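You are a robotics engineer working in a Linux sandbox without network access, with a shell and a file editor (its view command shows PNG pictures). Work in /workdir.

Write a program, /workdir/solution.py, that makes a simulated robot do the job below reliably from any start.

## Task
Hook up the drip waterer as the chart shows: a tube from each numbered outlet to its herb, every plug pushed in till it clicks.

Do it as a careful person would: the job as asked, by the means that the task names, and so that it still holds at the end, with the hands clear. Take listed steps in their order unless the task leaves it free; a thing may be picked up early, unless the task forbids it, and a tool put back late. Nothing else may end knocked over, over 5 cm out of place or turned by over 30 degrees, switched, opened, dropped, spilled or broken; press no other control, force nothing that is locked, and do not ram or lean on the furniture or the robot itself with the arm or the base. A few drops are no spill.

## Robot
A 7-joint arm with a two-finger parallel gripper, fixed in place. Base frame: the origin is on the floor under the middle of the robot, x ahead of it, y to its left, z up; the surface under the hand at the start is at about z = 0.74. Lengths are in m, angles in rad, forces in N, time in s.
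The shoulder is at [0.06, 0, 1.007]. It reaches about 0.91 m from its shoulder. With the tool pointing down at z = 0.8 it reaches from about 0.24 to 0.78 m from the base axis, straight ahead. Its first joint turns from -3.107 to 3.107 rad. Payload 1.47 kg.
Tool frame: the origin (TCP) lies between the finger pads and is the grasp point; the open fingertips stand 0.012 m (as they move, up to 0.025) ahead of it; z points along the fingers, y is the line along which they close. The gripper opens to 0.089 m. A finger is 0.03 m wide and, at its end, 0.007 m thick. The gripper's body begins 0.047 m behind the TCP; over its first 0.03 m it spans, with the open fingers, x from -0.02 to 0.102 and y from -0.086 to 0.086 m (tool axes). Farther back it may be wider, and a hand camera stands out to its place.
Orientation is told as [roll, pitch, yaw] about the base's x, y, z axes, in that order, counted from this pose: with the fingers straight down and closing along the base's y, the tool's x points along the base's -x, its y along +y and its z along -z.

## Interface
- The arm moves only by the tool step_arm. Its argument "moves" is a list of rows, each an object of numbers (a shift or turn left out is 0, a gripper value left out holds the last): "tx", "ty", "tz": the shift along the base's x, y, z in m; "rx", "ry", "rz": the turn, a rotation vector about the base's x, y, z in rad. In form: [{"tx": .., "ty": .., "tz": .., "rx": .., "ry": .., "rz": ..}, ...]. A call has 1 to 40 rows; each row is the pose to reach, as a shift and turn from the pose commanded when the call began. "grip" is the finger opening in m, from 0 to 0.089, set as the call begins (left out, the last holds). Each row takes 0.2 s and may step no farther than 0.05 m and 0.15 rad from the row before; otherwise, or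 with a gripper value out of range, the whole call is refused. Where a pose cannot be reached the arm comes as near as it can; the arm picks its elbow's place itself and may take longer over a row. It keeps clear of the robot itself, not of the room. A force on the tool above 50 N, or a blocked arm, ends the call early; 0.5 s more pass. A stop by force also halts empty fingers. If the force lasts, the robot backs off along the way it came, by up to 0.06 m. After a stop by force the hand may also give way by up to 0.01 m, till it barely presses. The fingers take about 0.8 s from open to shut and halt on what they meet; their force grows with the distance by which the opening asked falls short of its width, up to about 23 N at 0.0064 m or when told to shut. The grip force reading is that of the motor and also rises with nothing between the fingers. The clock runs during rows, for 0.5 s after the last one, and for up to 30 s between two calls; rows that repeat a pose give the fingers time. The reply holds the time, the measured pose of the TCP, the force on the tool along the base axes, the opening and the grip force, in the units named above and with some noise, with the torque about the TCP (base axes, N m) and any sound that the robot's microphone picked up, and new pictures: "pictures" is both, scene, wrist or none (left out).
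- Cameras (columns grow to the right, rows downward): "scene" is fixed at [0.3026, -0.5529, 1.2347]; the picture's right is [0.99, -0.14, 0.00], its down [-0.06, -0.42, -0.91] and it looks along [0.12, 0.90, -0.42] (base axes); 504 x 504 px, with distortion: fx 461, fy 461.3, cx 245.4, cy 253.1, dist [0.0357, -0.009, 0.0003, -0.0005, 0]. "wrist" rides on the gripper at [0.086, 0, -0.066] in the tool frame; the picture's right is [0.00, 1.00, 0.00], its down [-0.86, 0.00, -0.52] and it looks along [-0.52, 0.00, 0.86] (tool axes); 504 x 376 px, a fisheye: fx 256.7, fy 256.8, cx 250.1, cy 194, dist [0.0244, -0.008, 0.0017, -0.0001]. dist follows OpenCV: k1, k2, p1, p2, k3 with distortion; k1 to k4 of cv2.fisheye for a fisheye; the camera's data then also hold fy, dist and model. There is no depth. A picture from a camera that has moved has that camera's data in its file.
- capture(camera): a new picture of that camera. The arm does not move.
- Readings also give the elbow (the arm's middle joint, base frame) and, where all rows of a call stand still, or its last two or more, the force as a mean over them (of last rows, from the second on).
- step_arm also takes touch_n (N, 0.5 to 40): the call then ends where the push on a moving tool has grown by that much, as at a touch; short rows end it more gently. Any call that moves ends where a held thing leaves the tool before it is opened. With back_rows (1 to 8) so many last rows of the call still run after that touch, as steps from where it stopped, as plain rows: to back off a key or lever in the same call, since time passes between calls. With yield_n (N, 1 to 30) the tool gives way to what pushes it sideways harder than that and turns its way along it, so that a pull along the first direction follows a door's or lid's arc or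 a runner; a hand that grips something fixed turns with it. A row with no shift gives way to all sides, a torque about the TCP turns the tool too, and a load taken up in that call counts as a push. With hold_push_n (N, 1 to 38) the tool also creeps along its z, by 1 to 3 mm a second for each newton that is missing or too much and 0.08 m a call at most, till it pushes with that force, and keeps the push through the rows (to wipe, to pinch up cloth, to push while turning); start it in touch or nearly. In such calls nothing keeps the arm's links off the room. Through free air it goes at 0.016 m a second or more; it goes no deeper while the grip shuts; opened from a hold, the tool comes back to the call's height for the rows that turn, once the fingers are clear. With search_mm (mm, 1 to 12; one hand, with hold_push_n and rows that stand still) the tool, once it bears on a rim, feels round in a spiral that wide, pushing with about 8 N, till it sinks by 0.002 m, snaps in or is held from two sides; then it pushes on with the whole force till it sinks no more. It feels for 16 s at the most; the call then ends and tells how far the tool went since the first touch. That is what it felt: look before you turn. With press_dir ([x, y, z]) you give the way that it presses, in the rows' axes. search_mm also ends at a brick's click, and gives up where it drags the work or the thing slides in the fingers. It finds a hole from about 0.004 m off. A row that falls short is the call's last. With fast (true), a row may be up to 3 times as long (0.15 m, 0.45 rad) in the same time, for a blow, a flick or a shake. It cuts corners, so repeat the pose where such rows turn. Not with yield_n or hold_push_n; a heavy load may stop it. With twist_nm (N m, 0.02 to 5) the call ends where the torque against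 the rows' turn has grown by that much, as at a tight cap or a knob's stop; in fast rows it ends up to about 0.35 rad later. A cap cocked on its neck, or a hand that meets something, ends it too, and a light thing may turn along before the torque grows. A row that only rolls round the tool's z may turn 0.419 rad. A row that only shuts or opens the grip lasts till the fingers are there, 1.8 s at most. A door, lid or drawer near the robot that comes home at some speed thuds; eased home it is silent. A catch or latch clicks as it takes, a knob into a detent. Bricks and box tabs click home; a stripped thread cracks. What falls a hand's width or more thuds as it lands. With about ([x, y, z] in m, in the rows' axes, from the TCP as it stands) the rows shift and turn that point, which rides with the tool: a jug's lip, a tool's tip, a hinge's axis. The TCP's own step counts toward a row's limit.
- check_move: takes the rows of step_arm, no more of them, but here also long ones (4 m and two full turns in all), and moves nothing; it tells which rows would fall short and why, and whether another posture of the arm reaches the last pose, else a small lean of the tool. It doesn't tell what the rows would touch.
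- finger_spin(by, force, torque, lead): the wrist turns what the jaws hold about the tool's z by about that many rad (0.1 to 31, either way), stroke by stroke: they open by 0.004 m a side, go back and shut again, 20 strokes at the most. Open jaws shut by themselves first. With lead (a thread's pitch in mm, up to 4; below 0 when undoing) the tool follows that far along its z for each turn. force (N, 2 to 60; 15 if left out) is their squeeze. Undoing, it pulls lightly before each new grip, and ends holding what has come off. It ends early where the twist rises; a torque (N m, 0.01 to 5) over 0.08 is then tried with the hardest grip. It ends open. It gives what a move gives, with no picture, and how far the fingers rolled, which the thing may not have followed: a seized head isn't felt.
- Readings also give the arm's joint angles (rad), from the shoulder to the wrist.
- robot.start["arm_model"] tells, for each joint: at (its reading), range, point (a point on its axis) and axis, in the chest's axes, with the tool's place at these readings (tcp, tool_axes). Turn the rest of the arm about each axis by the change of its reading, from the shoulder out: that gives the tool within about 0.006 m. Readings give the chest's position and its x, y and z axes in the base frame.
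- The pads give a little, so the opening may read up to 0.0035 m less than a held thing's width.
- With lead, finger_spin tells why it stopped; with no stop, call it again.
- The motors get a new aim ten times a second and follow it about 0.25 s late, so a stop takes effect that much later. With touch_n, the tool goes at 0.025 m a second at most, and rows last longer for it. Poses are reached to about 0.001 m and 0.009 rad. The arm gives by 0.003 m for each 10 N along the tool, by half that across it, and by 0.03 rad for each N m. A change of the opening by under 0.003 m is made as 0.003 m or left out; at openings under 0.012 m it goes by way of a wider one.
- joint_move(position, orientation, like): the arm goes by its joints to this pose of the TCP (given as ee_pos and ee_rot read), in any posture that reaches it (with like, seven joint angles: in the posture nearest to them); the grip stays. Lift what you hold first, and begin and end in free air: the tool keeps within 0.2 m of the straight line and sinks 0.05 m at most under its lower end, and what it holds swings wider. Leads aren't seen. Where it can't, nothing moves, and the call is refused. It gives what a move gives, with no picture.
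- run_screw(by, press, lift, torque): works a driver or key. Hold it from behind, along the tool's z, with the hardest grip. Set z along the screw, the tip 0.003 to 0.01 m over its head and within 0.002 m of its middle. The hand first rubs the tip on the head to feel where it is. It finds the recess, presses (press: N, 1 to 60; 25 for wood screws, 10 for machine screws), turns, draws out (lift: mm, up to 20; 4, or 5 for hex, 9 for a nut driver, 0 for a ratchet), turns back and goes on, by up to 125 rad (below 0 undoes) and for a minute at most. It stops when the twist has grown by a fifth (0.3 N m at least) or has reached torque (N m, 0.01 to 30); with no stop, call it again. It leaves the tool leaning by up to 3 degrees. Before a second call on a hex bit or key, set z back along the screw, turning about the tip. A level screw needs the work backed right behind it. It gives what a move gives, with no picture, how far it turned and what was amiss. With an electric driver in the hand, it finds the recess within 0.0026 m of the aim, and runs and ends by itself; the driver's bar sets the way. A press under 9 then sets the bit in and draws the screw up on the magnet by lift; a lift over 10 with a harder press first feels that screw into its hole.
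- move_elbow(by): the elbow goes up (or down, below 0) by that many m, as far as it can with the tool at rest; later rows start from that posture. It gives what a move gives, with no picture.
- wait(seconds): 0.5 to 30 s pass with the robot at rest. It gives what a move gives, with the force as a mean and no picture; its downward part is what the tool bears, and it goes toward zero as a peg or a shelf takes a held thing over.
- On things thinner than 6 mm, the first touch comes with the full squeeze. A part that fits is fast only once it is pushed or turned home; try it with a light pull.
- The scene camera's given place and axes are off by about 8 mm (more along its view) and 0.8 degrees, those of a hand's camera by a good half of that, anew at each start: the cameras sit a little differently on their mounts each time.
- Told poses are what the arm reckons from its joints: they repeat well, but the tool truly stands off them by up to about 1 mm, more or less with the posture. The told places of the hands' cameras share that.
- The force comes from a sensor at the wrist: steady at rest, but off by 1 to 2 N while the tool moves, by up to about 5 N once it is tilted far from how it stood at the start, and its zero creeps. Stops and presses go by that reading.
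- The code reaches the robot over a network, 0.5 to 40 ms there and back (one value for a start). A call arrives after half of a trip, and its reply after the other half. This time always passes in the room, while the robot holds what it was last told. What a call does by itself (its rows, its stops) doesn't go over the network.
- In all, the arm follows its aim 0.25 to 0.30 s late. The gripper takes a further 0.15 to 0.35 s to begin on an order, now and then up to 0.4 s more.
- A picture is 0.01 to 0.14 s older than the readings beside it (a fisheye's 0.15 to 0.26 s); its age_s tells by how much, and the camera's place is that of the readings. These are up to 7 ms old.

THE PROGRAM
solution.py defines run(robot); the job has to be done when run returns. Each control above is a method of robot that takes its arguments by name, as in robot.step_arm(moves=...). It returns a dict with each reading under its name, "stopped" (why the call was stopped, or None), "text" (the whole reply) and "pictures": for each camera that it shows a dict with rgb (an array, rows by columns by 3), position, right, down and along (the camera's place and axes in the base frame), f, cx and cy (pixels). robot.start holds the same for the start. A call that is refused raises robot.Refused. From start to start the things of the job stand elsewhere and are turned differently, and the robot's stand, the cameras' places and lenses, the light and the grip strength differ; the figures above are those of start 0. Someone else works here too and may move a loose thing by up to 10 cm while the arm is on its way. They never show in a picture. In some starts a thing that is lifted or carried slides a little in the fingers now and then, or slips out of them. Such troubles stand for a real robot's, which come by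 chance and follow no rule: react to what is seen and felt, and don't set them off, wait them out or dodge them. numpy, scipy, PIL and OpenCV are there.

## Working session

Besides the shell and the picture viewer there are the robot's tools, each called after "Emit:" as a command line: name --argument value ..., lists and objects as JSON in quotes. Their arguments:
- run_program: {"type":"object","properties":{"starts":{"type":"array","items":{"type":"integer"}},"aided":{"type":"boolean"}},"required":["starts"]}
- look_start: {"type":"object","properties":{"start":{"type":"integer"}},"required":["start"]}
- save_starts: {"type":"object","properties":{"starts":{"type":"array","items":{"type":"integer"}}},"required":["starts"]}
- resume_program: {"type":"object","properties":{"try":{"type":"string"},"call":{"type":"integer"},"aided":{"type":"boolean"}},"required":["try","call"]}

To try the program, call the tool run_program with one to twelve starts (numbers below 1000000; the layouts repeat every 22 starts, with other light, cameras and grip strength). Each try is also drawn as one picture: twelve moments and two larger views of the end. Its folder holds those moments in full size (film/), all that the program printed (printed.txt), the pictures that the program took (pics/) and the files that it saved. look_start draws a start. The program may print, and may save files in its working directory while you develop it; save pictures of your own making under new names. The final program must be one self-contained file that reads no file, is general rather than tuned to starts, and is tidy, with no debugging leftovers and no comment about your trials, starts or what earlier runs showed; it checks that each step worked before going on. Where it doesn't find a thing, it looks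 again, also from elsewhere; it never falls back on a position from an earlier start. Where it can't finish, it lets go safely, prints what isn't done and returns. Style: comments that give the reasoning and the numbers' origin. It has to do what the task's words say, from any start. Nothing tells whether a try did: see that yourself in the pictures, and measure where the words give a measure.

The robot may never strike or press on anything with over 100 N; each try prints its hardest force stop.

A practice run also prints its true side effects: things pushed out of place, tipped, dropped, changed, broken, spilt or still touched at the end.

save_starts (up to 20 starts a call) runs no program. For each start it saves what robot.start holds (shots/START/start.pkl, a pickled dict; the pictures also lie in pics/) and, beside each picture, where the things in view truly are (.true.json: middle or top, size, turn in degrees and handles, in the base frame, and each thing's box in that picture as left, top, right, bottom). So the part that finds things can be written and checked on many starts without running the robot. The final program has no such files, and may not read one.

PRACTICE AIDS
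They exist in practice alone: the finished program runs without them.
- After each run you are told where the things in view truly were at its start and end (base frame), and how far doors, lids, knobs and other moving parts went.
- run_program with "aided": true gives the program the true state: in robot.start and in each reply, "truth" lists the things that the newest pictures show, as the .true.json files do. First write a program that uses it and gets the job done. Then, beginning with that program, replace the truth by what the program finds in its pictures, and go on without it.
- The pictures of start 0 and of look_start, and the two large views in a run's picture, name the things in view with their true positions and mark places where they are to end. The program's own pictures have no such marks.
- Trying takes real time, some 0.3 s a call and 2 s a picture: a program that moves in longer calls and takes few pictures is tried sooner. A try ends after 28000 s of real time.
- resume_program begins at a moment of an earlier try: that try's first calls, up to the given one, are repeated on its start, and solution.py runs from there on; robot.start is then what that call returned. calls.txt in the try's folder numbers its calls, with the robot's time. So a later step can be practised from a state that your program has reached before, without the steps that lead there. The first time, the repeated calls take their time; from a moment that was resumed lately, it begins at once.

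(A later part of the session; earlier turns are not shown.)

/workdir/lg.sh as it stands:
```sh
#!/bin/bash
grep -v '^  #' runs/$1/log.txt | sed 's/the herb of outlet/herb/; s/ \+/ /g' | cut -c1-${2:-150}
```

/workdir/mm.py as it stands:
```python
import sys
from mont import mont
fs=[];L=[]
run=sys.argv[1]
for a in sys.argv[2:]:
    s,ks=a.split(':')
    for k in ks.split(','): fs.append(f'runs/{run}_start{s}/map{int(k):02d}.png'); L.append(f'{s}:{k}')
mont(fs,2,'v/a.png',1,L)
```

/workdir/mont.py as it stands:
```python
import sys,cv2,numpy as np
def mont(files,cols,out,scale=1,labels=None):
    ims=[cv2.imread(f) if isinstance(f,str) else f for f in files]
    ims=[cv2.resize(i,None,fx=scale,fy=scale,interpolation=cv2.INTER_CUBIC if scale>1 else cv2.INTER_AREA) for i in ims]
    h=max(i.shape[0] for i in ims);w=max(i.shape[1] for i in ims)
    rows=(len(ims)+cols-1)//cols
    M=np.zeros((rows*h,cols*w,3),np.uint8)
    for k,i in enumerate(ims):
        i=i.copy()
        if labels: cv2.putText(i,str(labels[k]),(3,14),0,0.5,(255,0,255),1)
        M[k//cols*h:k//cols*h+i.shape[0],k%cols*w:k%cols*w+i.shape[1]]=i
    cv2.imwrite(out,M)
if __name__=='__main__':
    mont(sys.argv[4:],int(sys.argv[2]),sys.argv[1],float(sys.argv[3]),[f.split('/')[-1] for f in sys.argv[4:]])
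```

```bash
cd /workdir && cat dev.py; ./lg.sh 026_start22 130; python mm.py 026 22:1,4,6,9
```

```text
import glob,json,pickle,os,sys,cv2,numpy as np
from mont import mont
def build():
    return ''.join(open(f).read() for f in sorted(glob.glob('/workdir/src/*.py')))
def load(f):
    p=json.load(open(f.replace('.png','.json'))); p['rgb']=cv2.imread(f)[...,::-1].copy(); return p
def core(g):
    open('/tmp/core_%d.py'%os.getpid(),'w').write(build()); exec(compile(build(),'/tmp/core_%d.py'%os.getpid(),'exec'),g)
def truth_plugs(s):
    P=[]
    for k in (s%22,s%22+22,s%22+44):
        for c in('wrist','scene'):
            f=f'/workdir/shots/{k}/pics/000_{c}.true.json'
            if os.path.exists(f):
                for t in json.load(open(f))['things']:
                    if t['name']=='tube plug' and all(np.linalg.norm(np.array(t['centre'])-p)>.004 for p in P): P.append(np.array(t['centre']))
    return np.array(P)
def fake(f,opening=.0888):
    """reply for a saved picture; the tool pose from the start's camera-in-tool"""
    from scipy.spatial.transform import Rotation as Ro
    d=os.path.dirname(f); p=load(f); p0=json.load(open(d+'/000_wrist.json'))
    ax=lambda p:np.array([p['right'],p['down'],p['along']]).T
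    R0=np.diag([-1.,1,-1]); s=int(d.split('start')[1].split('/')[0])
    r=pickle.load(open(f'/workdir/shots/{s}/start.pkl','rb')); Rt=Ro.from_euler('xyz',r['ee_rot']).as_matrix()@R0
    C=Rt.T@ax(p0); t=(np.array(p0['position'])-r['ee_pos'])@Rt
    R=Ro.from_matrix(ax(p)@C.T).as_matrix()
    return dict(pictures=dict(wrist=p),opening=opening,ee_pos=np.array(p['position'])-R@t,ee_rot=Ro.from_matrix(R@R0).as_euler('xyz'))
def draw(S,boxes,P,name='no_tube',z=.7428):
    M=S.level(name,z)[0]; M=cv2.cvtColor(np.clip(M*200,0,255).astype(np.uint8),cv2.COLOR_GRAY2BGR)
    M[~S.on_table()]=(M[~S.on_table()]*[1,.85,.85]).astype(np.uint8)
    c=lambda p:(S.cell(np.array(p))[...,::-1]*16).astype(np.int32)
    for b in boxes:
        if b.frame:
            for lo,hi in b.blocks(): cv2.polylines(M,[c(b.frame.to_base([[lo[0],lo[1],0],[lo[0],hi[1],0],[hi[0],hi[1],0],[hi[0],lo[1],0]]))],True,(255,255,0),1,16,4)
    cols=[(0,0,255),(0,255,0),(255,80,0),(0,255,255),(255,0,255)]; k=0
    for i,p in enumerate(P):
        cv2.line(M,tuple(c(p.centre-p.axis*.013)),tuple(c(p.centre+p.axis*.024)),(0,120,255),2,16,4)
        if p.mate is not None and p.mate in P[i:]: cv2.polylines(M,[c(p.tube[:37]),c(p.mate.tube[:37])],False,cols[k%5],1,16,4); k+=1
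        cv2.circle(M,tuple(c(p.centre+p.axis*.024)),32,(255,255,255),-1,16,4)
    return M[::-1,::-1][110:430,120:900].copy()
class Logged:
    """passes calls on, keeps the replies (without pixels) and a log"""
    def __init__(s,robot):
        import time
        s.r=robot; s.Refused=robot.Refused; s.start=robot.start; s.log=open('log.txt','w'); s.f=open('replies.pkl','wb'); s.n=0; s.truth={}; s.t0=time.time(); s.keep('start',{},robot.start)
    def keep(s,name,kw,r):
        q=dict(r); q['pictures']={c:{k:(cv2.imencode('.png',np.asarray(v)[...,::-1])[1] if k=='rgb' else v) for k,v in p.items()} for c,p in (r.get('pictures') or {}).items()}
        pickle.dump((name,kw,q),s.f); s.f.flush()
    def say(s,*a):
        print(*a,file=s.log,flush=True)
    def __getattr__(s,name):
        def call(**kw):
            import time
            r=getattr(s.r,name)(**kw); s.n+=1; r['n']=s.n; s.keep(name,kw,r)
            if r.get('pictures') and r.get('truth'): s.truth[s.n]=r['truth']
            if name!='check_move' and 'ee_pos' in r:
                s.say(f"  #{s.n} {name[:4]} n{len(kw.get('moves',[]))}",{k:v for k,v in kw.items() if k not in('moves','pictures')} or '','PIC' if r.get('pictures') else '','t%.0f/%.0f'%(r['clock'],time.time()-s.t0),np.round(r['ee_pos'],4).tolist(),'F',np.round(r['wrist_force'],1).tolist(),'o',r['opening'],'j',np.round(r['joint angles'],1).tolist(),r.get('heard') or '',(r['stopped'] or '')[:60])
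            else: s.say(f"  #{s.n} {name}",r.get('text','')[:200].replace('\n',' '))
            return r
        return call
def replies(d):
    out=[]; f=open(d+'/replies.pkl','rb')
    while True:
        try: name,kw,r=pickle.load(f)
        except Exception: return out
        for p in r['pictures'].values(): p['rgb']=cv2.imdecode(p['rgb'],1)[...,::-1].copy()
        out.append((name,kw,r))
def shots(d): return [r for _,_,r in replies(d) if 'wrist' in r['pictures']]
class Replay:
    class Refused(Exception): pass
    class End(BaseException): pass
    def __init__(s,d,upto=10**9): s.q=replies(d); s.start=s.q[0][2]; s.n=0; s.upto=upto
    def say(s,*a): print(*a)
    def __getattr__(s,name):
        def call(**kw):
            s.n+=1
            if s.n>=min(len(s.q),s.upto+1) or s.q[s.n][0]!=name: raise Replay.End(s.n)
            return s.q[s.n][2]
        return call
class Pk(pickle.Pickler):
    def persistent_id(s,o):
        if isinstance(o,type) and o.__name__ in('Plug','Socket','Box','Frame'): return o.__name__
def state(d,k,g):
    class U(pickle.Unpickler):
        def persistent_load(s,n): return g[n]
    return U(open(f'{d}/state{k:02d}.pkl','rb')).load()
def true_pairs(truths):
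    out=[]
    for T in truths:
        for i,t in enumerate(T):
            if t['name']=='drip tube' and [x['name'] for x in T[i+1:i+3]]==['tube plug']*2 and (i+3>=len(T) or T[i+3]['name']!='tube plug'):
                out.append((np.array(T[i+1]['centre']),np.array(T[i+2]['centre'])))
    return out
def devrun(g,robot,fn=None):
    """runs the program with logging; g = its globals"""
    import traceback
    np.set_printoptions(precision=4,suppress=True,linewidth=200)
    if not isinstance(robot,Replay): robot=Logged(robot)
    def say(*a): robot.say(*[round(float(x),4) if isinstance(x,(float,np.floating)) else x for x in a])
    n=[0]
    def keep(tag,b,plugs):
        n[0]+=1
        V=b.survey.views
        say(tag,n[0],'views',len(V),'hid',sum(p.hidden for p in plugs),[(round(p.cost),round(min(999,sorted(p.regret.values())[1])),'S'*(bool(p.socket)+bool(p.mate.socket))) for i,p in enumerate(plugs) if p.mate in plugs[i:]],'boxes',[((b.row.to_local(x.frame.origin)[:2]*1000).round().astype(int).tolist()) for x in b.boxes])
        if isinstance(robot,Replay): return
        for a,c in true_pairs([robot.truth[v.n] for v in V if v.n in robot.truth]):
            p,q=(min(plugs,key=lambda p:np.linalg.norm(p.centre-x)) for x in(a,c))
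            if p.mate is not q and max(np.linalg.norm(p.centre-a),np.linalg.norm(q.centre-c))<.015: say('WRONG PAIR',b.row.to_local([a,c]).round(3).tolist()); break
        cv2.imwrite('map%02d.png'%n[0],draw(b.survey,b.boxes,plugs))
        with open('state%02d.pkl'%n[0],'wb') as f: Pk(f).dump(dict(mount=b.mount,boxes=b.boxes,row=b.row,partner=b.partner,plugs=plugs,calls=[v.n for v in V],old=getattr(b,'old',None)))
    g['say']=say; g['keep']=keep
    try: (fn or g['run_'])(robot)
    except Exception: say(traceback.format_exc()); print(traceback.format_exc()[-600:])
mount [ 0.0002 0.0044 0.0129 -0.001 -0.0002 -0.0005]
stock 1 views 6 hid 0 [(27, 64, ''), (30, 104, ''), (30, 63, ''), (36, 63, ''), (33, 68, '')] boxes [[1, -3], [-18, -314], [-24, 2
== next herb 4 [-0.07 -0.369 0.746] -88 0.0
close 0.86 [-0.4 2. 2. ] z 8.0 turn -0 pitch -3
free 0.0235 lean 18 roll 0 stretch 0.29
touch [-0.1 -0.1 -0.8] True
grip 0.0153
in hand 0.49 3.0 -0.6
cube 0.37 [-1.7 0. ]
cube 0.5 [0.3 0.1]
in hand 0.66 -0.0 0.6
felt 0.6 [-0.2 -0.3 0.5]
felt 0.3 [ 0. -0.2 0.2]
felt -0.2 [ 0. -0.2 0. ]
felt -0.5 [ 0.3 -0.3 0. ]
felt -1.0 [ 0.2 -0.2 0. ]
felt -1.3 [ 0.2 -0. -0.2]
felt -1.8 [0.9 0.2 1.2]
enter [-6.8 1.2 -0.2] [-2.5 1.8 -0.2]
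twist [-4.3 0.7 0.3] [-5.8 -0.1 1.2] None
twist [-3.3 0.6 0.5] [-7.8 -0.8 3.2] None
twist [-2.5 0.6 0.7] [-6.9 -0.7 0.8] None
twist [-0.8 0.3 0.8] [-7.1 -1. 2.5] None
twist [1.3 0.4 0.7] [-6.4 0.3 0.7] snap
stock 2 views 6 hid 0 [(37, 195, 'S'), (29, 227, ''), (29, 124, ''), (27, 124, ''), (30, 138, '')] boxes [[0, -3], [-19, -314], [-
== next outlet 4 [-0.09 0.086 0.746] 82 0.0
close 0.86 [-0.1 0.2 0.6] z 6.9 turn -1 pitch 0
free 0.026 lean 18 roll 0 stretch 0.41
touch [ 0.2 -0.6 -0.4] True
grip 0.0148
in hand 0.67 1.2 -0.2
cube 0.27 [ 0.2 -1. ]
cube 0.5 [-0.8 1. ]
in hand 0.65 -0.3 -0.2
felt 0.9 [-0.2 -0. 0.1]
felt 0.9 [-0.2 0.1 0.1]
felt 0.9 [-0.1 0.1 0.2]
felt 0.9 [-0.2 0.2 0.1]
felt 0.9 [-0.1 0.2 0.1]
felt 0.9 [-0.1 0.1 0.2]
felt 0.9 [-0. 0.2 0.2]
felt 0.9 [0. 0.2 0.2]
in hand 0.62 -0.3 -0.2
cube 0.28 [ 0.2 -0.3]
cube 0.51 [-0.3 0.1]
in hand 0.63 -0.0 0.4
felt 0.9 [0.2 0.5 0.9]
enter [-6.2 0.2 -1.2] [-2. 1.6 -0.9]
twist [-4.5 0.4 -1.6] [-5.8 -0.2 -0. ] None
twist [-2.9 0.6 -1.7] [-5.9 0.1 -0.2] None
twist [-0.8 0.3 -1.8] [-5.6 0.7 -0.7] snap
stock 3 views 6 hid 0 [(46, 291, 'SS'), (29, 325, ''), (29, 201, ''), (29, 201, ''), (26, 206, '')] boxes [[0, -3], [-19, -314], [
== next herb 2 [-0.169 -0.289 0.747] -91 0.0
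close 0.88 [-1.2 1.5 -1.8] z 5.3 turn 1 pitch -3
free 0.0265 lean 18 roll -9 stretch 0.26
touch [ 0.3 0.2 -1.2] True
grip 0.0148
in hand 0.52 2.4 0.4
cube 0.28 [-0.5 -1.2]
cube 0.41 [-1. 1.]
in hand 0.59 -0.0 -0.2
felt 0.5 [0.5 0.2 0.5]
felt 0.4 [0.4 0.1 0.3]
felt 0.3 [0.4 0.2 0.3]
felt 0.3 [0.4 0.1 0.4]
felt 0.2 [0.5 0. 0.4]
felt 0.2 [ 0.3 -0.1 0.5]
felt 0.1 [ 0.3 -0.1 0.5]
felt 0.1 [ 0.3 -0.1 0.5]
in hand 0.51 0.3 0.0
cube 0.27 [ 1.7 -1. ]
cube 0.42 [-1.8 1. ]
in hand 0.61 -0.3 0.0
felt 0.1 [0. 0. 0.4]
felt 0.0 [ 0. -0.1 0.1]
felt -0.1 [ 0. -0.1 0.2]
felt -0.1 [ 0. -0.1 0.3]
felt -0.1 [ 0.1 -0.2 0.2]
felt -0.1 [-0. -0.1 0.2]
felt -0.2 [ 0. -0. 0.3]
felt -0.2 [-0. -0. 0.2]
in hand 0.52 -0.0 -0.4
cube 0.26 [ 1.5 -0.5]
cube 0.4 [-1.4 0.7]
in hand 0.61 -0.0 0.0
felt -1.0 [-0.1 -0. 0.4]
felt -1.0 [-0.1 -0.1 0.3]
felt -1.0 [0. 0.1 0.3]
felt -1.1 [0. 0.2 0.3]
felt -1.1 [0.1 0.2 0.2]
felt -1.1 [0. 0.1 0.3]
felt -1.1 [-0. 0.1 0.3]
felt -1.1 [0. 0.2 0.3]
SETBACK a plug did not click into herb 2
stock 4 views 6 hid 0 [(59, 284, 'SS'), (26, 273, ''), (37, 187, ''), (33, 227, ''), (32, 187, '')] boxes [[1, -3], [-18, -314], [
== next herb 2 [-0.094 -0.435 0.745] -86 1.0
rearrange False 0 [(1.31, 5), (1.53, 26), (1.57, 10), (1.86, 21)]
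by tube [-0.098 -0.372 0.743] [-0.0603 0.0898 0. ] 0.8772 0.0
touch [ 0.9 0.9 -0.8] True
grip 0.0048
stock 5 views 11 hid 0 [(49, 289, 'SS'), (29, 6, ''), (33, 274, ''), (28, 284, ''), (31, 6, '')] boxes [[1, -4], [-18, -314], [-24
== next herb 2 [-0.071 -0.309 0.747] -38 0.0
close 0.85 [-1.4 0.4 -0.6] z 6.2 turn 1 pitch -7
free 0.03 lean 18 roll 0 stretch 0.23
touch [ 0.1 -0. -0.7] True
grip 0.0148
in hand 0.63 0.9 -0.2
cube 0.27 [-0.8 -1. ]
cube 0.39 [-1.1 1. ]
in hand 0.59 -0.0 0.0
felt 0.7 [-0.2 -0.3 0. ]
felt 0.3 [-0.3 -0.2 0.4]
felt 0.1 [-0.2 -0.2 0.1]
felt -0.2 [-0.3 -0.2 0.1]
felt -0.4 [-0.4 0. 0.3]
felt -0.6 [-0.1 -0.3 0.3]
felt -0.9 [-0.1 -0.1 0.5]
felt -1.0 [-0. -0.1 -0.1]
in hand 0.64 -0.0 0.2
cube 0.25 [ 1.3 -0.2]
cube 0.4 [-1. 0.6]
in hand 0.61 -0.3 -0.2
felt -0.7 [-0.1 0.2 0.7]
felt -0.8 [-0.2 -0. 0. ]
felt -0.8 [-0.3 -0. 0.1]
felt -0.9 [-0.2 -0.2 0.1]
felt -0.9 [-0.2 -0.3 0.1]
felt -1.0 [-0.1 -0.4 0.1]
felt -1.0 [-0.1 -0.4 0.2]
felt -1.0 [-0.1 -0.5 0.4]
in hand 0.66 -0.6 -0.2
cube 0.26 [ 1.5 -0.8]
cube 0.41 [-1.5 0.6]
in hand 0.61 0.3 0.0
felt -1.3 [-0.1 0. 0.5]
felt -1.3 [-0. 0. 0.4]
felt -1.3 [-0.2 -0.1 0.4]
felt -1.3 [-0. -0.2 0.3]
felt -1.4 [-0.2 -0.4 0.3]
felt -1.4 [-0.1 -0.2 0.4]
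felt -1.4 [-0. -0.1 0.5]
felt -1.4 [-0.1 -0.3 0.7]
SETBACK a plug did not click into herb 2
stock 6 views 11 hid 0 [(51, 290, 'SS'), (32, 22, ''), (28, 22, ''), (27, 234, ''), (29, 233, '')] boxes [[1, -3], [-19, -314], [-
== next herb 2 [-0.094 -0.343 0.747] -47 0.0
close 0.87 [-1.3 0.7 -0.6] z 6.4 turn 1 pitch -7
free 0.03 lean 18 roll -9 stretch 0.24
touch [ 0.2 0.1 -1. ] True
grip 0.0148
in hand 0.59 1.2 -1.0
cube 0.28 [-0.5 -0.8]
cube 0.4 [-0.8 0.7]
in hand 0.6 -0.3 0.2
felt 0.9 [ 0.1 -0.2 0.3]
felt 0.7 [ 0.2 -0.2 0.1]
felt 0.5 [ 0.3 -0.2 0.1]
felt 0.4 [ 0. -0.4 0.1]
felt 0.3 [-0.1 -0.3 0.4]
felt 0.1 [-0.3 -0.3 0.1]
felt 0.0 [-0. -0.3 0.1]
felt -0.1 [ 0.1 -0.1 0.2]
in hand 0.67 -0.6 0.8
cube 0.25 [ 0. -0.2]
cube 0.38 [-0.4 -0. ]
in hand 0.61 0.3 -0.2
felt 0.3 [0.1 0.2 0.5]
felt 0.2 [0.2 0.1 0.3]
felt 0.1 [0.3 0.1 0.1]
felt 0.1 [0. 0.1 0.2]
felt 0.0 [0.1 0.4 0.1]
felt -0.1 [0.2 0.3 0.1]
felt -0.1 [0. 0.3 0.2]
felt -0.2 [-0.1 0.4 0.3]
in hand 0.68 0.3 0.0
cube 0.23 [ 2.7 -0.3]
cube 0.41 [-2.2 0.7]
in hand 0.59 -0.0 -0.6
felt -0.3 [0.1 0.2 0.3]
felt -0.3 [-0.2 0.3 0.4]
felt -0.3 [-0.2 0.1 0.3]
felt -0.3 [-0.3 0.1 0.4]
felt -0.3 [-0.2 -0.2 0.3]
felt -0.3 [-0.1 -0.3 0.2]
felt -0.3 [-0.1 -0. 0.1]
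felt -0.4 [-0. 0.1 0.3]
SETBACK a plug did not click into herb 2
stock 7 views 6 hid 0 [(50, 289, 'SS'), (36, 29, ''), (29, 29, ''), (30, 227, ''), (32, 219, '')] boxes [[1, -3], [-18, -314], [-2
== next herb 2 [-0.075 -0.312 0.747] -27 0.0
close 0.87 [-0.5 0.3 -0.1] z 7.1 turn 1 pitch -6
free 0.03 lean 18 roll -9 stretch 0.24
touch [ 0.7 0.5 -0.9] True
grip 0.0144
in hand 0.63 -0.0 -0.2
cube 0.27 [-0.7 -0.7]
cube 0.43 [-0.8 0.8]
in hand 0.56 0.3 -0.2
felt 1.1 [ 0.5 -0.1 0.8]
enter [-7. -0. -0.7] [-3.2 -0.7 -1.7]
twist [-5.2 -0.5 -1.3] [-5.6 -0.7 -1.6] None
twist [-3.5 -0.8 -1.8] [-5.4 -0.8 -1.6] None
twist [-1.3 -0.5 -1.8] [-5.3 0.1 -2.3] snap
stock 8 views 6 hid 0 [(52, 291, 'SS'), (40, 92, 'S'), (30, 135, ''), (29, 235, ''), (27, 92, '')] boxes [[0, -4], [-18, -314], [-
== next outlet 2 [-0.175 0.19 0.746] 80 0.0
close 0.87 [-0.2 -0.6 0.3] z 5.9 turn -1 pitch -2
free 0.026 lean 18 roll 0 stretch 0.44
touch [-0.7 0.8 -0.6] True
grip 0.0148
in hand 0.51 1.5 -0.2
cube 0.25 [ 0.2 -0. ]
cube 0.45 [-0.6 -0. ]
in hand 0.64 -0.0 0.0
felt 1.0 [0.2 0. 0.4]
felt 1.0 [ 0.3 -0.1 0.4]
felt 0.9 [ 0.3 -0.2 0.4]
felt 0.9 [ 0.3 -0.3 0.4]
felt 0.9 [ 0.2 -0.2 0.4]
felt 0.8 [ 0.3 -0.2 0.5]
felt 0.8 [ 0.4 -0.2 0.4]
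felt 0.8 [ 0.3 -0.3 0.3]
in hand 0.48 -0.0 -0.2
cube 0.25 [0.7 0.5]
cube 0.47 [-0.8 -0.4]
in hand 0.65 -0.0 0.6
felt 1.0 [-0.2 -0. 0.4]
felt 1.0 [-0.2 0. 0.5]
felt 1.0 [-0.1 0. 0.5]
felt 1.0 [-0.2 0. 0.4]
felt 1.0 [-0.1 -0.2 0.3]
felt 1.0 [-0.1 -0.1 0.4]
felt 1.0 [-0.2 -0.3 0.4]
felt 0.9 [-0.1 0.1 0.3]
in hand 0.48 0.3 0.4
cube 0.24 [0.8 0.2]
cube 0.46 [-0.8 0. ]
in hand 0.63 -0.0 -0.2
felt 0.7 [-0.2 0.4 0.8]
enter [-6.5 0. -1.4] [-2.5 -0.6 -2.2]
twist [-4.3 0.5 -1.3] [-5.8 -1.9 0.9] None
twist [-2.9 0.6 -1.4] [-5.7 -0.6 -0.8] None
twist [-1.1 0.8 -1.3] [-6.1 -1.2 0.6] None
twist [ 0.9 1. -1.2] [-6. -0.3 0.2] snap
stock 9 views 6 hid 0 [(50, 121, 'SS'), (58, 281, 'SS'), (26, 277, ''), (29, 289, ''), (26, 121, '')] boxes [[1, -2], [-18, -314],
== next herb 3 [-0.132 0.237 0.747] 104 0.0
close 0.88 [-0. 1. -3.4] z 3.4 turn 0 pitch -2
free 0.03 lean 18 roll 0 stretch 0.53
touch [ 0.5 0. -0.7] True
grip 0.0148
in hand 0.76 1.5 0.4
cube 0.28 [-1.3 1. ]
cube 0.46 [ 0.1 -0. ]
in hand 0.76 -0.3 -0.2
felt 0.7 [-0.1 0. 0.3]
felt 0.7 [-0.1 0. 0.3]
felt 0.7 [-0.1 -0.1 0.3]
felt 0.7 [-0.1 -0.1 0.3]
felt 0.6 [-0.1 -0.1 0.3]
felt 0.6 [-0.1 -0.1 0.3]
felt 0.6 [-0.1 -0. 0.3]
felt 0.6 [-0.1 -0.1 0.3]
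in hand 0.74 -0.3 0.2
cube 0.3 [0. 0.]
cube 0.47 [0. 0.]
in hand 0.76 0.3 -0.2
felt 0.4 [0.1 0. 0.2]
felt 0.4 [0.1 0. 0.2]
felt 0.4 [ 0.1 -0. 0.2]
felt 0.4 [0.1 0. 0.2]
felt 0.4 [ 0.1 -0. 0.2]
felt 0.4 [ 0.1 -0.1 0.2]
felt 0.4 [0.1 0. 0.2]
felt 0.3 [ 0.1 -0. 0.2]
in hand 0.73 0.3 0.2
cube 0.28 [ 0.3 -0.2]
cube 0.45 [-0.1 0.1]
in hand 0.75 -0.3 -0.4
felt -0.2 [0.2 0.1 0.3]
felt -0.3 [0.2 0. 0.3]
felt -0.3 [ 0.1 -0.1 0.4]
felt -0.3 [ 0.2 -0.1 0.5]
felt -0.3 [0.2 0. 0.4]
felt -0.4 [ 0.1 -0.1 0.5]
felt -0.4 [ 0.1 -0.1 0.5]
felt -0.4 [ 0.1 -0.1 0.5]
SETBACK a plug did not click into herb 3
stock 10 views 6 hid 0 [(49, 135, 'SS'), (55, 284, 'SS'), (32, 74, ''), (28, 135, ''), (29, 74, '')] boxes [[1, -3], [-19, -314], 
== next herb 3 [-0.155 0.38 0.747] 65 0.0
close 0.88 [-0.8 1.8 -1.2] z 5.4 turn -2 pitch -5
free 0.03 lean 32 roll 0 stretch 0.58
touch [ 0.4 0. -0.6] True
grip 0.0148
in hand 0.57 -0.3 0.2
cube 0.21 [-1. 0.2]
cube 0.44 [1. 0.7]
in hand 0.54 -0.0 0.0
felt 1.0 [0. 0. 0.4]
felt 1.0 [0. 0.1 0.4]
felt 1.0 [0. 0.1 0.4]
felt 1.0 [-0. -0.1 0.6]
felt 1.0 [-0. -0. 0.6]
felt 1.0 [-0. 0. 0.6]
felt 1.0 [0.1 0.1 0.5]
felt 1.0 [0.1 0.1 0.5]
in hand 0.57 -0.6 -0.4
cube 0.21 [-0.5 -0. ]
cube 0.43 [ 0.6 -0.4]
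in hand 0.56 -0.0 0.6
felt 1.2 [ 0. -0.2 0.5]
felt 1.2 [ 0.1 -0.1 0.5]
felt 1.2 [ 0.1 -0.1 0.6]
felt 1.2 [ 0.1 -0.1 0.6]
felt 1.2 [ 0.1 -0.1 0.6]
felt 1.2 [ 0. -0.1 0.6]
felt 1.1 [ 0.1 -0.1 0.6]
felt 1.1 [ 0. -0.2 0.7]
in hand 0.56 0.6 0.6
cube 0.21 [-0.5 0.2]
cube 0.44 [0.6 0.1]
in hand 0.56 -0.3 -0.4
felt 0.8 [ 0.2 -0.1 0.1]
felt 0.8 [ 0.3 -0.1 0.1]
felt 0.8 [ 0.3 -0. 0.1]
felt 0.8 [ 0.2 -0.2 0.2]
felt 0.8 [ 0.2 -0.1 0.1]
felt 0.8 [ 0.2 -0.1 0.3]
felt 0.8 [ 0.2 -0.2 0.2]
felt 0.8 [ 0.3 -0.1 0.1]
SETBACK a plug did not click into herb 3
```

View /workdir/start0/pics/000_scene.png

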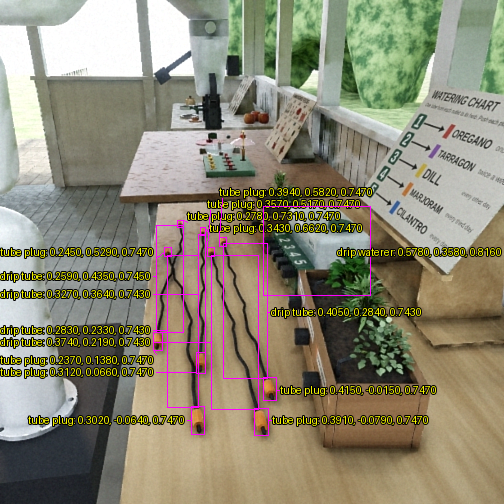

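View /workdir/v/a.png

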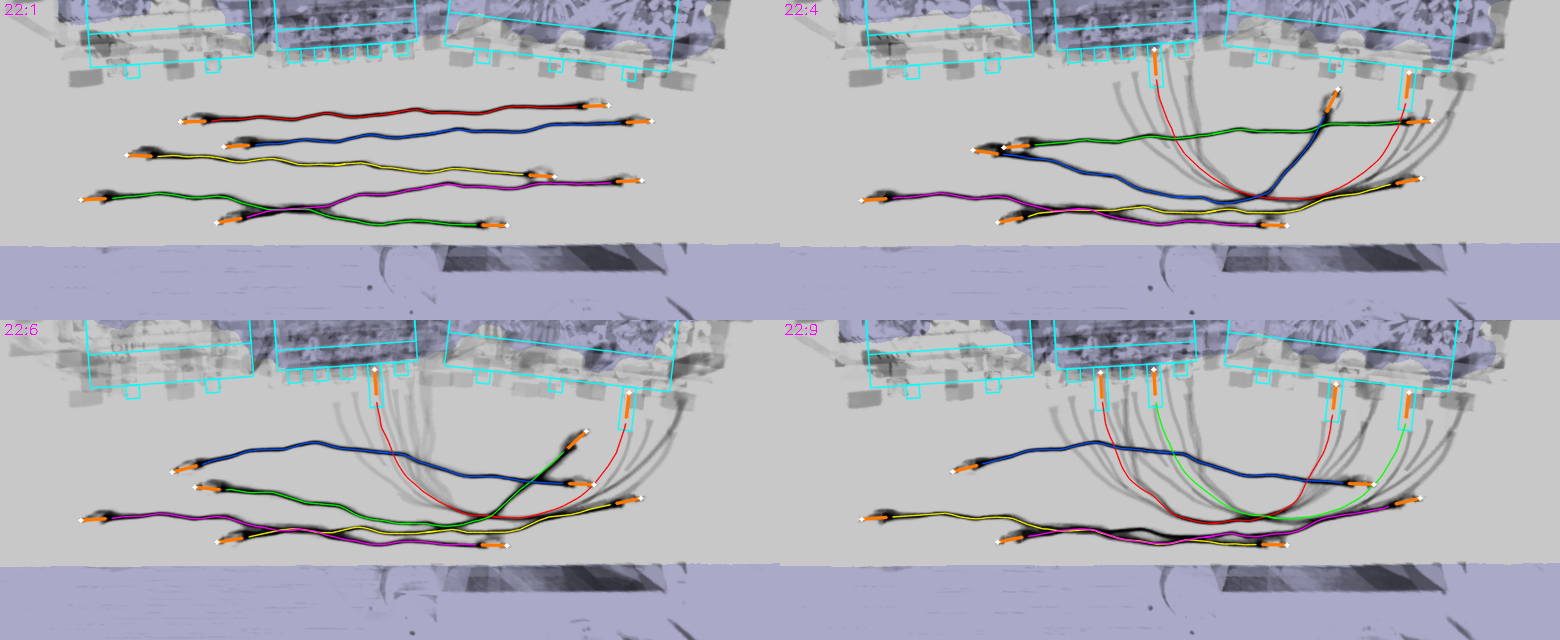

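```bash
cd /workdir && for s in 24 26 41; do echo "--- $s"; ./lg.sh 026_start$s 110 | grep -v '^felt\|^cube\|^in hand\|^twist\|^enter\|^grip\|^touch'; done; python mm.py 026 24:1,5 26:1,8 41:1,7
```

```text
--- 24
mount [-0.0006 0.0052 0.007 0.0028 0.0007 -0.0025]
stock 1 views 6 hid 0 [(28, 136, ''), (27, 136, ''), (28, 159, ''), (28, 94, ''), (33, 94, '')] boxes [[0, -6]
== next herb 4 [-0.058 -0.458 0.745] -89 0.0
close 0.88 [ 0.5 1.7 -1. ] z 3.6 turn 2 pitch -4
free 0.03 lean 18 roll 9 stretch 0.29
SETBACK a plug did not click into herb 4
stock 2 views 6 hid 0 [(27, 199, ''), (30, 199, ''), (34, 173, ''), (35, 145, ''), (38, 145, '')] boxes [[0, -
== next herb 4 [-0.033 -0.353 0.745] -88 1.0
rearrange False 0 [(2.5, 15)]
by tube [-0.036 -0.212 0.743] [-0.1805 -0.0269 0. ] 0.6505 0.0
stock 3 views 6 hid 0 [(32, 241, ''), (32, 235, ''), (35, 88, ''), (28, 88, ''), (32, 236, '')] boxes [[0, -6]
== next herb 4 [-0.14 -0.489 0.747] -71 0.0
close 0.87 [-0.4 0.8 -1.8] z 4.7 turn 2 pitch -8
free 0.03 lean 18 roll 0 stretch 0.23
stock 4 views 6 hid 0 [(30, 180, 'S'), (25, 256, ''), (22, 112, ''), (31, 112, ''), (28, 244, '')] boxes [[0, 
== next outlet 4 [-0.096 0.073 0.746] 63 0.31
close 0.86 [-0.1 -2.2 -2.6] z 3.1 turn 0 pitch 1
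free 0.0175 lean 18 roll 0 stretch 0.35
stock 5 views 6 hid 0 [(53, 242, 'SS'), (32, 276, ''), (35, 238, ''), (37, 134, ''), (33, 134, '')] boxes [[0,
== next herb 2 [-0.15 -0.397 0.747] -90 1.0
rearrange True 0 []
SETBACK a plug lies where the hand can reach neither it nor its tube
stock 6 views 6 hid 0 [(65, 275, 'SS'), (30, 268, ''), (34, 161, ''), (33, 246, ''), (31, 161, '')] boxes [[0,
== next herb 2 [-0.211 -0.244 0.745] -103 1.0
rearrange False 0 [(2.1, 30), (2.16, 8), (2.17, 3), (2.2, 35)]
by tube [-0.145 0.006 0.743] [0.031 0.0595 0. ] 0.8196 -0.0015
SETBACK a tube could not be gripped
stock 7 views 6 hid 0 [(56, 244, 'SS'), (34, 156, ''), (35, 229, ''), (31, 156, ''), (32, 214, '')] boxes [[0,
== next herb 2 [-0.171 -0.338 0.747] -101 1.0
rearrange True 0 []
SETBACK a plug lies where the hand can reach neither it nor its tube
stock 8 views 6 hid 0 [(61, 277, 'SS'), (37, 293, ''), (37, 269, ''), (33, 158, ''), (45, 158, '')] boxes [[-1
== next herb 2 [-0.15 -0.397 0.748] -89 1.0
rearrange True 1 []
SETBACK a plug lies where the hand can reach neither it nor its tube
--- 26
mount [-0.0012 -0.0002 0.0004 -0.0019 0.0026 -0.0014]
stock 1 views 6 hid 0 [(27, 45, ''), (27, 45, ''), (29, 31, ''), (27, 57, ''), (31, 31, '')] boxes [[-3, 3], [
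== next herb 4 [-0.048 -0.267 0.745] -87 0.0
close 0.87 [ 0. 1.6 -1.3] z 3.5 turn 0 pitch -4
free 0.03 lean 18 roll 9 stretch 0.39
SETBACK a plug did not click into herb 4
stock 2 views 6 hid 0 [(30, 180, ''), (25, 126, ''), (27, 61, ''), (30, 61, ''), (26, 126, '')] boxes [[-3, 2]
== next herb 4 [-0.101 -0.449 0.745] -86 0.0
close 0.87 [ 0.3 1.8 -0.9] z 3.9 turn 1 pitch -3
free 0.0265 lean 18 roll 0 stretch 0.38
stock 3 views 6 hid 0 [(33, 168, 'S'), (31, 219, ''), (26, 217, ''), (25, 168, ''), (27, 186, '')] boxes [[-3,
== next outlet 4 [-0.146 0.097 0.746] 89 0.13
close 0.86 [ 1.5 -0.6 0.7] z 6.2 turn -0 pitch -1
free 0.0205 lean 18 roll 0 stretch 0.41
stock 4 views 6 hid 0 [(41, 252, 'SS'), (30, 252, ''), (25, 304, ''), (26, 267, ''), (25, 267, '')] boxes [[-3
== next herb 2 [-0.098 -0.282 0.745] -89 0.0
close 0.88 [ 0.3 2.1 -1.2] z 4.3 turn 1 pitch -4
free 0.03 lean 18 roll 0 stretch 0.38
stock 5 views 6 hid 0 [(44, 260, 'SS'), (31, 186, 'S'), (27, 254, ''), (25, 237, ''), (27, 186, '')] boxes [[-
== next outlet 2 [-0.112 0.208 0.747] 81 0.0
close 0.87 [ 1. -0.8 -1.6] z 5.3 turn -1 pitch -1
unfit False True 0.008
SETBACK a plug could not be gripped where it lay
stock 6 views 6 hid 0 [(45, 252, 'SS'), (31, 296, 'S'), (27, 252, ''), (24, 296, ''), (26, 311, '')] boxes [[-
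== next outlet 2 [-0.111 0.208 0.747] 81 1.0
rearrange False 1 [(0.18, None), (0.57, 3), (0.65, 8), (0.73, 13), (1.11, 37)]
close 0.86 [ 1.7 -0.5 -1.5] z 5.6 turn -0 pitch 1
by top [ 0.0296 -0.0046 0. ] -9
stock 7 views 6 hid 0 [(46, 249, 'SS'), (32, 229, 'S'), (26, 247, ''), (26, 238, ''), (29, 229, '')] boxes [[-
== next outlet 2 [-0.082 0.204 0.746] 72 0.0
close 0.87 [ 1. -0.6 -2.8] z 3.6 turn -0 pitch 2
free 0.03 lean 18 roll 0 stretch 0.51
stock 8 views 6 hid 0 [(43, 244, 'SS'), (50, 242, 'SS'), (29, 242, ''), (26, 244, ''), (25, 287, '')] boxes [[
== next herb 3 [-0.23 0.151 0.746] 91 0.0
close 0.88 [ 0.8 -0.1 -1.9] z 4.5 turn -0 pitch -1
unfit False True 0.008
SETBACK a plug could not be gripped where it lay
stock 9 views 6 hid 0 [(48, 241, 'SS'), (43, 258, 'SS'), (34, 258, ''), (29, 241, ''), (27, 296, '')] boxes [[
== next herb 3 [-0.211 0.338 0.745] 98 0.0
close 0.84 [ 0.5 -0.8 0.3] z 5.5 turn -1 pitch -0
free 0.03 lean 18 roll 0 stretch 0.55
SETBACK a plug could not be gripped where it lay
stock 10 views 6 hid 0 [(45, 243, 'SS'), (51, 250, 'SS'), (30, 215, ''), (30, 240, ''), (28, 215, '')] boxes [
== next herb 3 [-0.113 0.029 0.745] 68 1.0
rearrange True 0 [(0.77, 3)]
by tube [-0.129 -0.015 0.744] [-0.0291 -0.0308 0. ] 0.7679 -0.0005
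stock 11 views 6 hid 0 [(44, 218, 'SS'), (49, 294, 'SS'), (32, 173, ''), (28, 218, ''), (28, 173, '')] boxes [
== next herb 3 [-0.141 -0.002 0.746] 72 0.87
close 0.88 [ 1.2 0.8 -2.6] z 3.6 turn 1 pitch 3
unfit False True 0.0145
SETBACK a plug could not be gripped where it lay
--- 41
mount [ 0.0043 -0.0002 -0.0015 -0.0014 -0.0065 0.0052]
stock 1 views 6 hid 0 [(29, 104, ''), (29, 62, ''), (28, 104, ''), (32, 110, ''), (32, 62, '')] boxes [[5, 1],
== next herb 4 [-0.085 -0.375 0.746] -90 0.0
close 0.89 [ 2.8 0.9 -0.3] z 6.0 turn 2 pitch -5
free 0.03 lean 18 roll 0 stretch 0.27
stock 2 views 6 hid 0 [(46, 129, 'S'), (28, 192, ''), (28, 186, ''), (30, 129, ''), (31, 221, '')] boxes [[5, 
== next outlet 4 [-0.099 0.109 0.746] 82 0.0
close 0.87 [ 0.3 -1.8 0. ] z 6.1 turn -1 pitch -0
free 0.028 lean 18 roll 0 stretch 0.38
SETBACK a plug did not click into outlet 4
stock 3 views 6 hid 0 [(37, 170, 'S'), (32, 241, ''), (30, 170, ''), (32, 274, ''), (33, 196, '')] boxes [[5, 
== next outlet 4 [-0.082 0.013 0.745] 31 0.0
close 0.88 [-0.2 -1. 0.6] z 5.5 turn -0 pitch -1
free 0.03 lean 18 roll 0 stretch 0.31
SETBACK a plug did not click into outlet 4
stock 4 views 6 hid 0 [(37, 202, 'S'), (31, 270, ''), (33, 202, ''), (31, 276, ''), (29, 270, '')] boxes [[5, 
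== next outlet 4 [-0.081 0.01 0.745] 29 0.0
close 0.89 [-0. -0.7 -0.2] z 5.2 turn 0 pitch -1
free 0.03 lean 18 roll 0 stretch 0.31
stock 5 views 6 hid 0 [(48, 270, 'SS'), (31, 295, ''), (37, 270, ''), (33, 302, ''), (34, 313, '')] boxes [[5,
== next herb 2 [-0.127 -0.439 0.746] -87 0.0
close 0.88 [ 3.3 0.6 -0.8] z 5.1 turn 0 pitch -5
free 0.03 lean 18 roll 0 stretch 0.24
stock 6 views 6 hid 0 [(47, 270, 'SS'), (38, 81, 'S'), (28, 228, ''), (34, 81, ''), (30, 277, '')] boxes [[5, 
== next outlet 2 [-0.166 0.18 0.746] 78 0.0
close 0.88 [-0. -2.7 -1.9] z 3.7 turn -0 pitch -1
free 0.023 lean 18 roll 0 stretch 0.39
SETBACK a plug did not click into outlet 2
stock 7 views 6 hid 0 [(49, 283, 'SS'), (42, 186, 'S'), (30, 246, ''), (34, 186, ''), (31, 267, '')] boxes [[5
== next outlet 2 [-0.085 0.072 0.745] 25 0.0
close 0.87 [ 0.1 -0.2 2.1] z 7.0 turn -1 pitch -2
free 0.03 lean 18 roll 0 stretch 0.35
SETBACK a plug did not click into outlet 2
stock 8 views 6 hid 0 [(47, 281, 'SS'), (43, 176, 'S'), (28, 262, ''), (34, 176, ''), (29, 269, '')] boxes [[5
== next outlet 2 [-0.084 0.071 0.745] 24 0.0
close 0.87 [-0. -0.9 1.5] z 6.4 turn -1 pitch -1
free 0.03 lean 18 roll 0 stretch 0.35
SETBACK a plug did not click into outlet 2
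```

View /workdir/v/a.png

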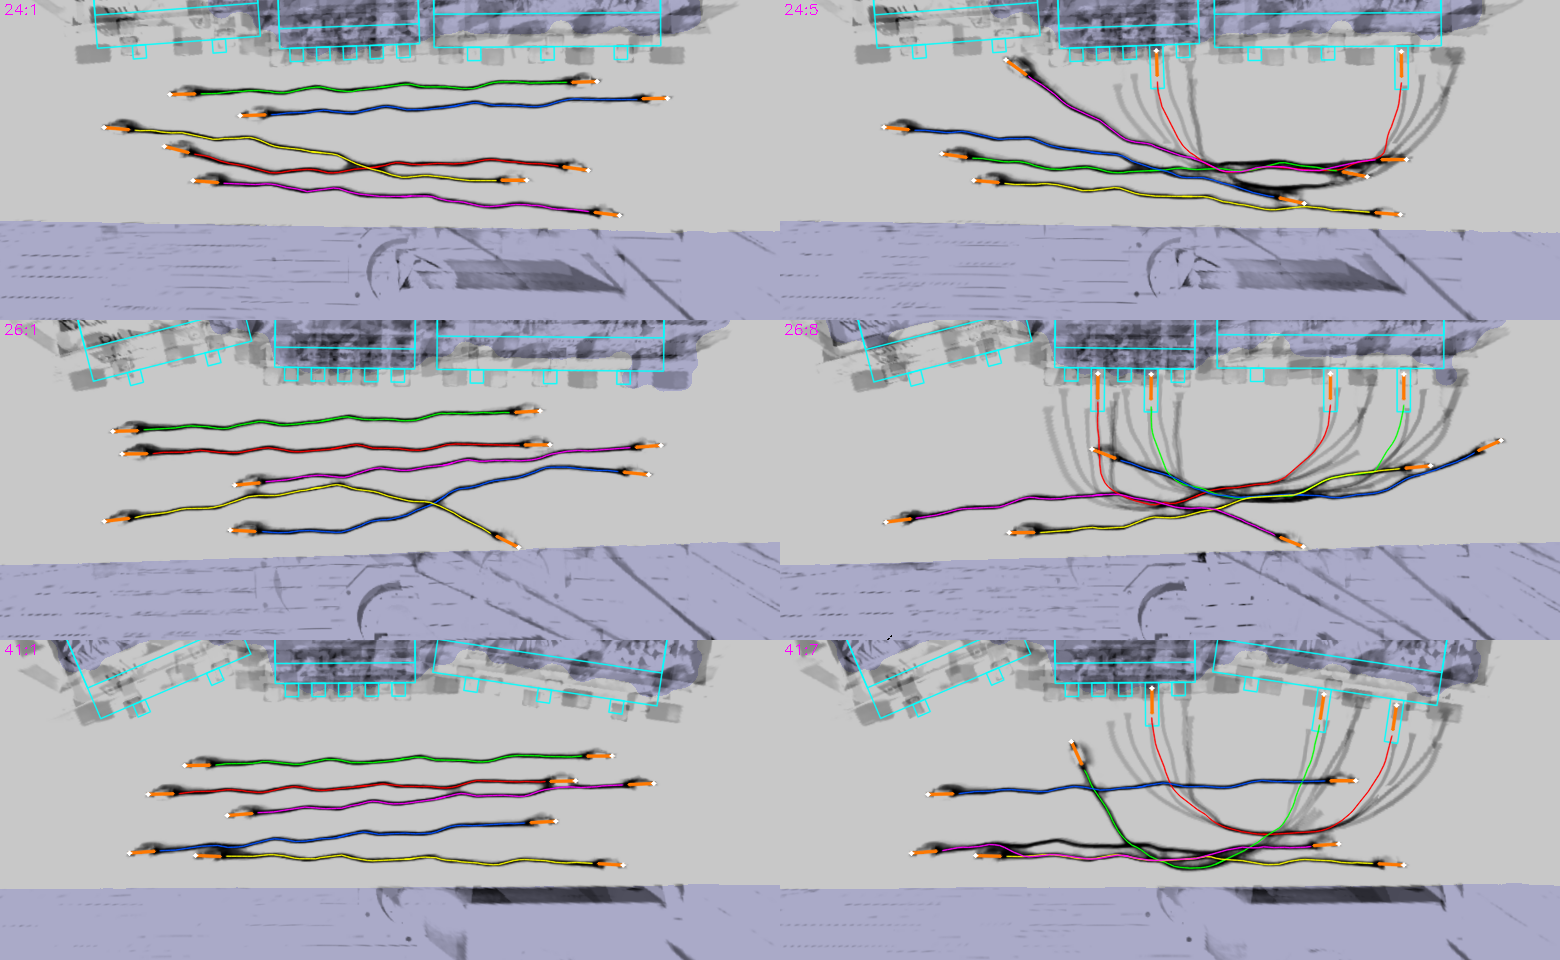

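```bash
cd /workdir && awk '/^stock 9/,/^stock 10/' runs/026_start26/log.txt | cut -c1-220 | head -14; awk '/^stock 6/,/^stock 7/' runs/026_start24/log.txt | cut -c1-220 | head -12; cat t13.py | head -40
```

```text
stock 9 views 6 hid 0 [(48, 241, 'SS'), (43, 258, 'SS'), (34, 258, ''), (29, 241, ''), (27, 296, '')] boxes [[-3, 3], [-3, -307], [8, 255]]
== next the herb of outlet 3 [-0.211  0.338  0.745] 98 0.0
  #324 step n20 {'grip': 0.089}  t830/1666 [0.3503, 0.5271, 0.9698] F [-0.9, 0.0, -0.7] o 0.0888 j [3.1, -0.9, -1.6, 1.7, -0.9, 1.1, -0.1]  
  #325 step n3  PIC t831/1667 [0.3498, 0.5272, 0.9695] F [-0.7, -0.1, -0.7] o 0.0888 j [3.1, -0.9, -1.6, 1.7, -0.9, 1.1, -0.1]  
  #326 step n5 {'grip': 0.089} PIC t832/1668 [0.359, 0.5272, 0.9612] F [-0.7, 0.1, -0.5] o 0.0888 j [3.1, -1.0, -1.6, 1.7, -0.9, 1.1, -0.1]  
  #327 step n3  PIC t833/1670 [0.3591, 0.5272, 0.9614] F [-0.8, 0.1, -0.3] o 0.0888 j [3.1, -1.0, -1.6, 1.7, -0.9, 1.1, -0.1]  
close 0.84 [ 0.5 -0.8  0.3] z 5.5 turn -1 pitch -0
free 0.03 lean 18 roll 0 stretch 0.55
  #328 step n6 {'grip': 0.021}  t835/1671 [0.3616, 0.5271, 0.9622] F [-0.9, 0.2, -0.7] o 0.0212 j [3.1, -1.0, -1.6, 1.7, -1.0, 1.1, -0.1]  
SETBACK a plug could not be gripped where it lay
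  #329 step n2   t836/1672 [0.3626, 0.5265, 0.993] F [-0.9, -0.1, -0.6] o 0.0212 j [3.1, -1.0, -1.6, 1.7, -0.9, 1.2, -0.1]  
  #330 move n0 {'by': 0.2}  t836/1672 [0.3625, 0.5265, 0.993] F [-0.7, -0.1, -0.6] o 0.0212 j [3.1, -1.0, -1.6, 1.7, -0.9, 1.2, -0.1]  
  #331 wait n0 {'seconds': 3}  t840/1674 [0.3626, 0.5265, 0.993] F [-0.7, 0.0, -0.6] o 0.0212 j [3.1, -1.0, -1.6, 1.7, -0.9, 1.2, -0.1]  
  #332 step n16 {'grip': 0.089} PIC t842/1676 [0.3827, 0.5191, 0.9972] F [-0.9, 0.1, -0.6] o 0.0888 j [3.1, -0.9, -1.6, 1.6, -1.0, 1.2, 0.1]  
stock 6 views 6 hid 0 [(65, 275, 'SS'), (30, 268, ''), (34, 161, ''), (33, 246, ''), (31, 161, '')] boxes [[0, -6], [-1, -303], [6, 250]]
== next the herb of outlet 2 [-0.211 -0.244  0.745] -103 1.0
rearrange False 0 [(2.1, 30), (2.16, 8), (2.17, 3), (2.2, 35)]
  #187 step n14 {'grip': 0.089} PIC t459/848 [0.3396, 0.2326, 0.8952] F [0.9, 0.2, -0.7] o 0.0889 j [-1.5, 0.6, 2.1, 2.6, -0.6, 0.8, -0.1]  
by tube [-0.145  0.006  0.743] [0.031  0.0595 0.    ] 0.8196 -0.0015
  #188 step n6 {'grip': 0.014}  t461/850 [0.3649, 0.3031, 0.8958] F [0.4, -0.2, -0.6] o 0.0141 j [-1.0, 0.2, 1.8, 2.3, -0.3, 0.9, -0.3]  
  #189 step n7   t463/851 [0.3638, 0.3032, 0.7776] F [0.2, -0.1, -0.5] o 0.0141 j [-0.2, 0.4, 1.0, 2.4, -0.6, 0.6, -0.0]  
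  #190 step n12 {'touch_n': 3}  t465/857 [0.3651, 0.3033, 0.7692] F [0.3, -0.1, 0.0] o 0.0141 j [-0.2, 0.4, 0.9, 2.4, -0.6, 0.6, -0.0]  stopped in row 8: the force on the tool changed by as much a
  #191 step n9 {'touch_n': 3}  t466/860 [0.3651, 0.3033, 0.7692] F [0.3, -0.1, 0.3] o 0.0141 j [-0.2, 0.4, 0.9, 2.4, -0.6, 0.6, -0.0]  stopped in row 2: the force on the tool changed by as much a
touch [0.5 0.5 3.4] True
SETBACK a tube could not be gripped
  #192 step n1 {'grip': 0.022000000000000002}  t468/862 [0.365, 0.3032, 0.7692] F [0.4, -0.1, -0.5] o 0.022 j [-0.2, 0.4, 0.9, 2.4, -0.6, 0.6, -0.0]  
from off import *
ims=[]
d='026_start26'
for n,k in before_line(d,'unfit'):
    s=state('runs/'+d,k,globals()); v=View(reply(d,n),s['mount']); c=v.project(at_height(v.pos,TABLE)).astype(int)
    w=np.s_[max(c[1]-60,0):c[1]+60,c[0]-65:c[0]+65]
    ims+=[cv2.resize(x[w],None,fx=2,fy=2) for x in(bgr(v),grey(v.rubber),grey(v.orange))]
mont(ims,6,'v/a.png')
ims=[]
for d in('026_start23','026_start25'):
    s=state('runs/'+d,1,globals()); V=[View(reply(d,n),s['mount']) for n in s['calls']]
    herbs=[x for b in s['boxes'][1:] for x in b.sockets]
    tags=[tag_colour(V,h) for h in herbs]; print(np.array([t if t is not None else [0,0,0] for t in tags]))
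    for n in range(s['calls'][-1]+1,23):
        r=reply(d,n)
        if r['pictures'] and r['ee_pos'][2]>1.1:
            v=View(r,s['mount']); sw=chart_colours(v,s['row']); print(d,n,None if sw is None else sw.round(2).tolist())
            if len(ims)%2==0 or n>19: ims.append(bgr(v))
mont(ims[:4],4,'v/b.png',.75)
a,b=cv2.imread('v/a.png'),cv2.imread('v/b.png'); W=max(a.shape[1],b.shape[1])
cv2.imwrite('v/a.png',np.vstack([np.pad(x,((0,0),(0,W-x.shape[1]),(0,0))) for x in(a,b)]))
```

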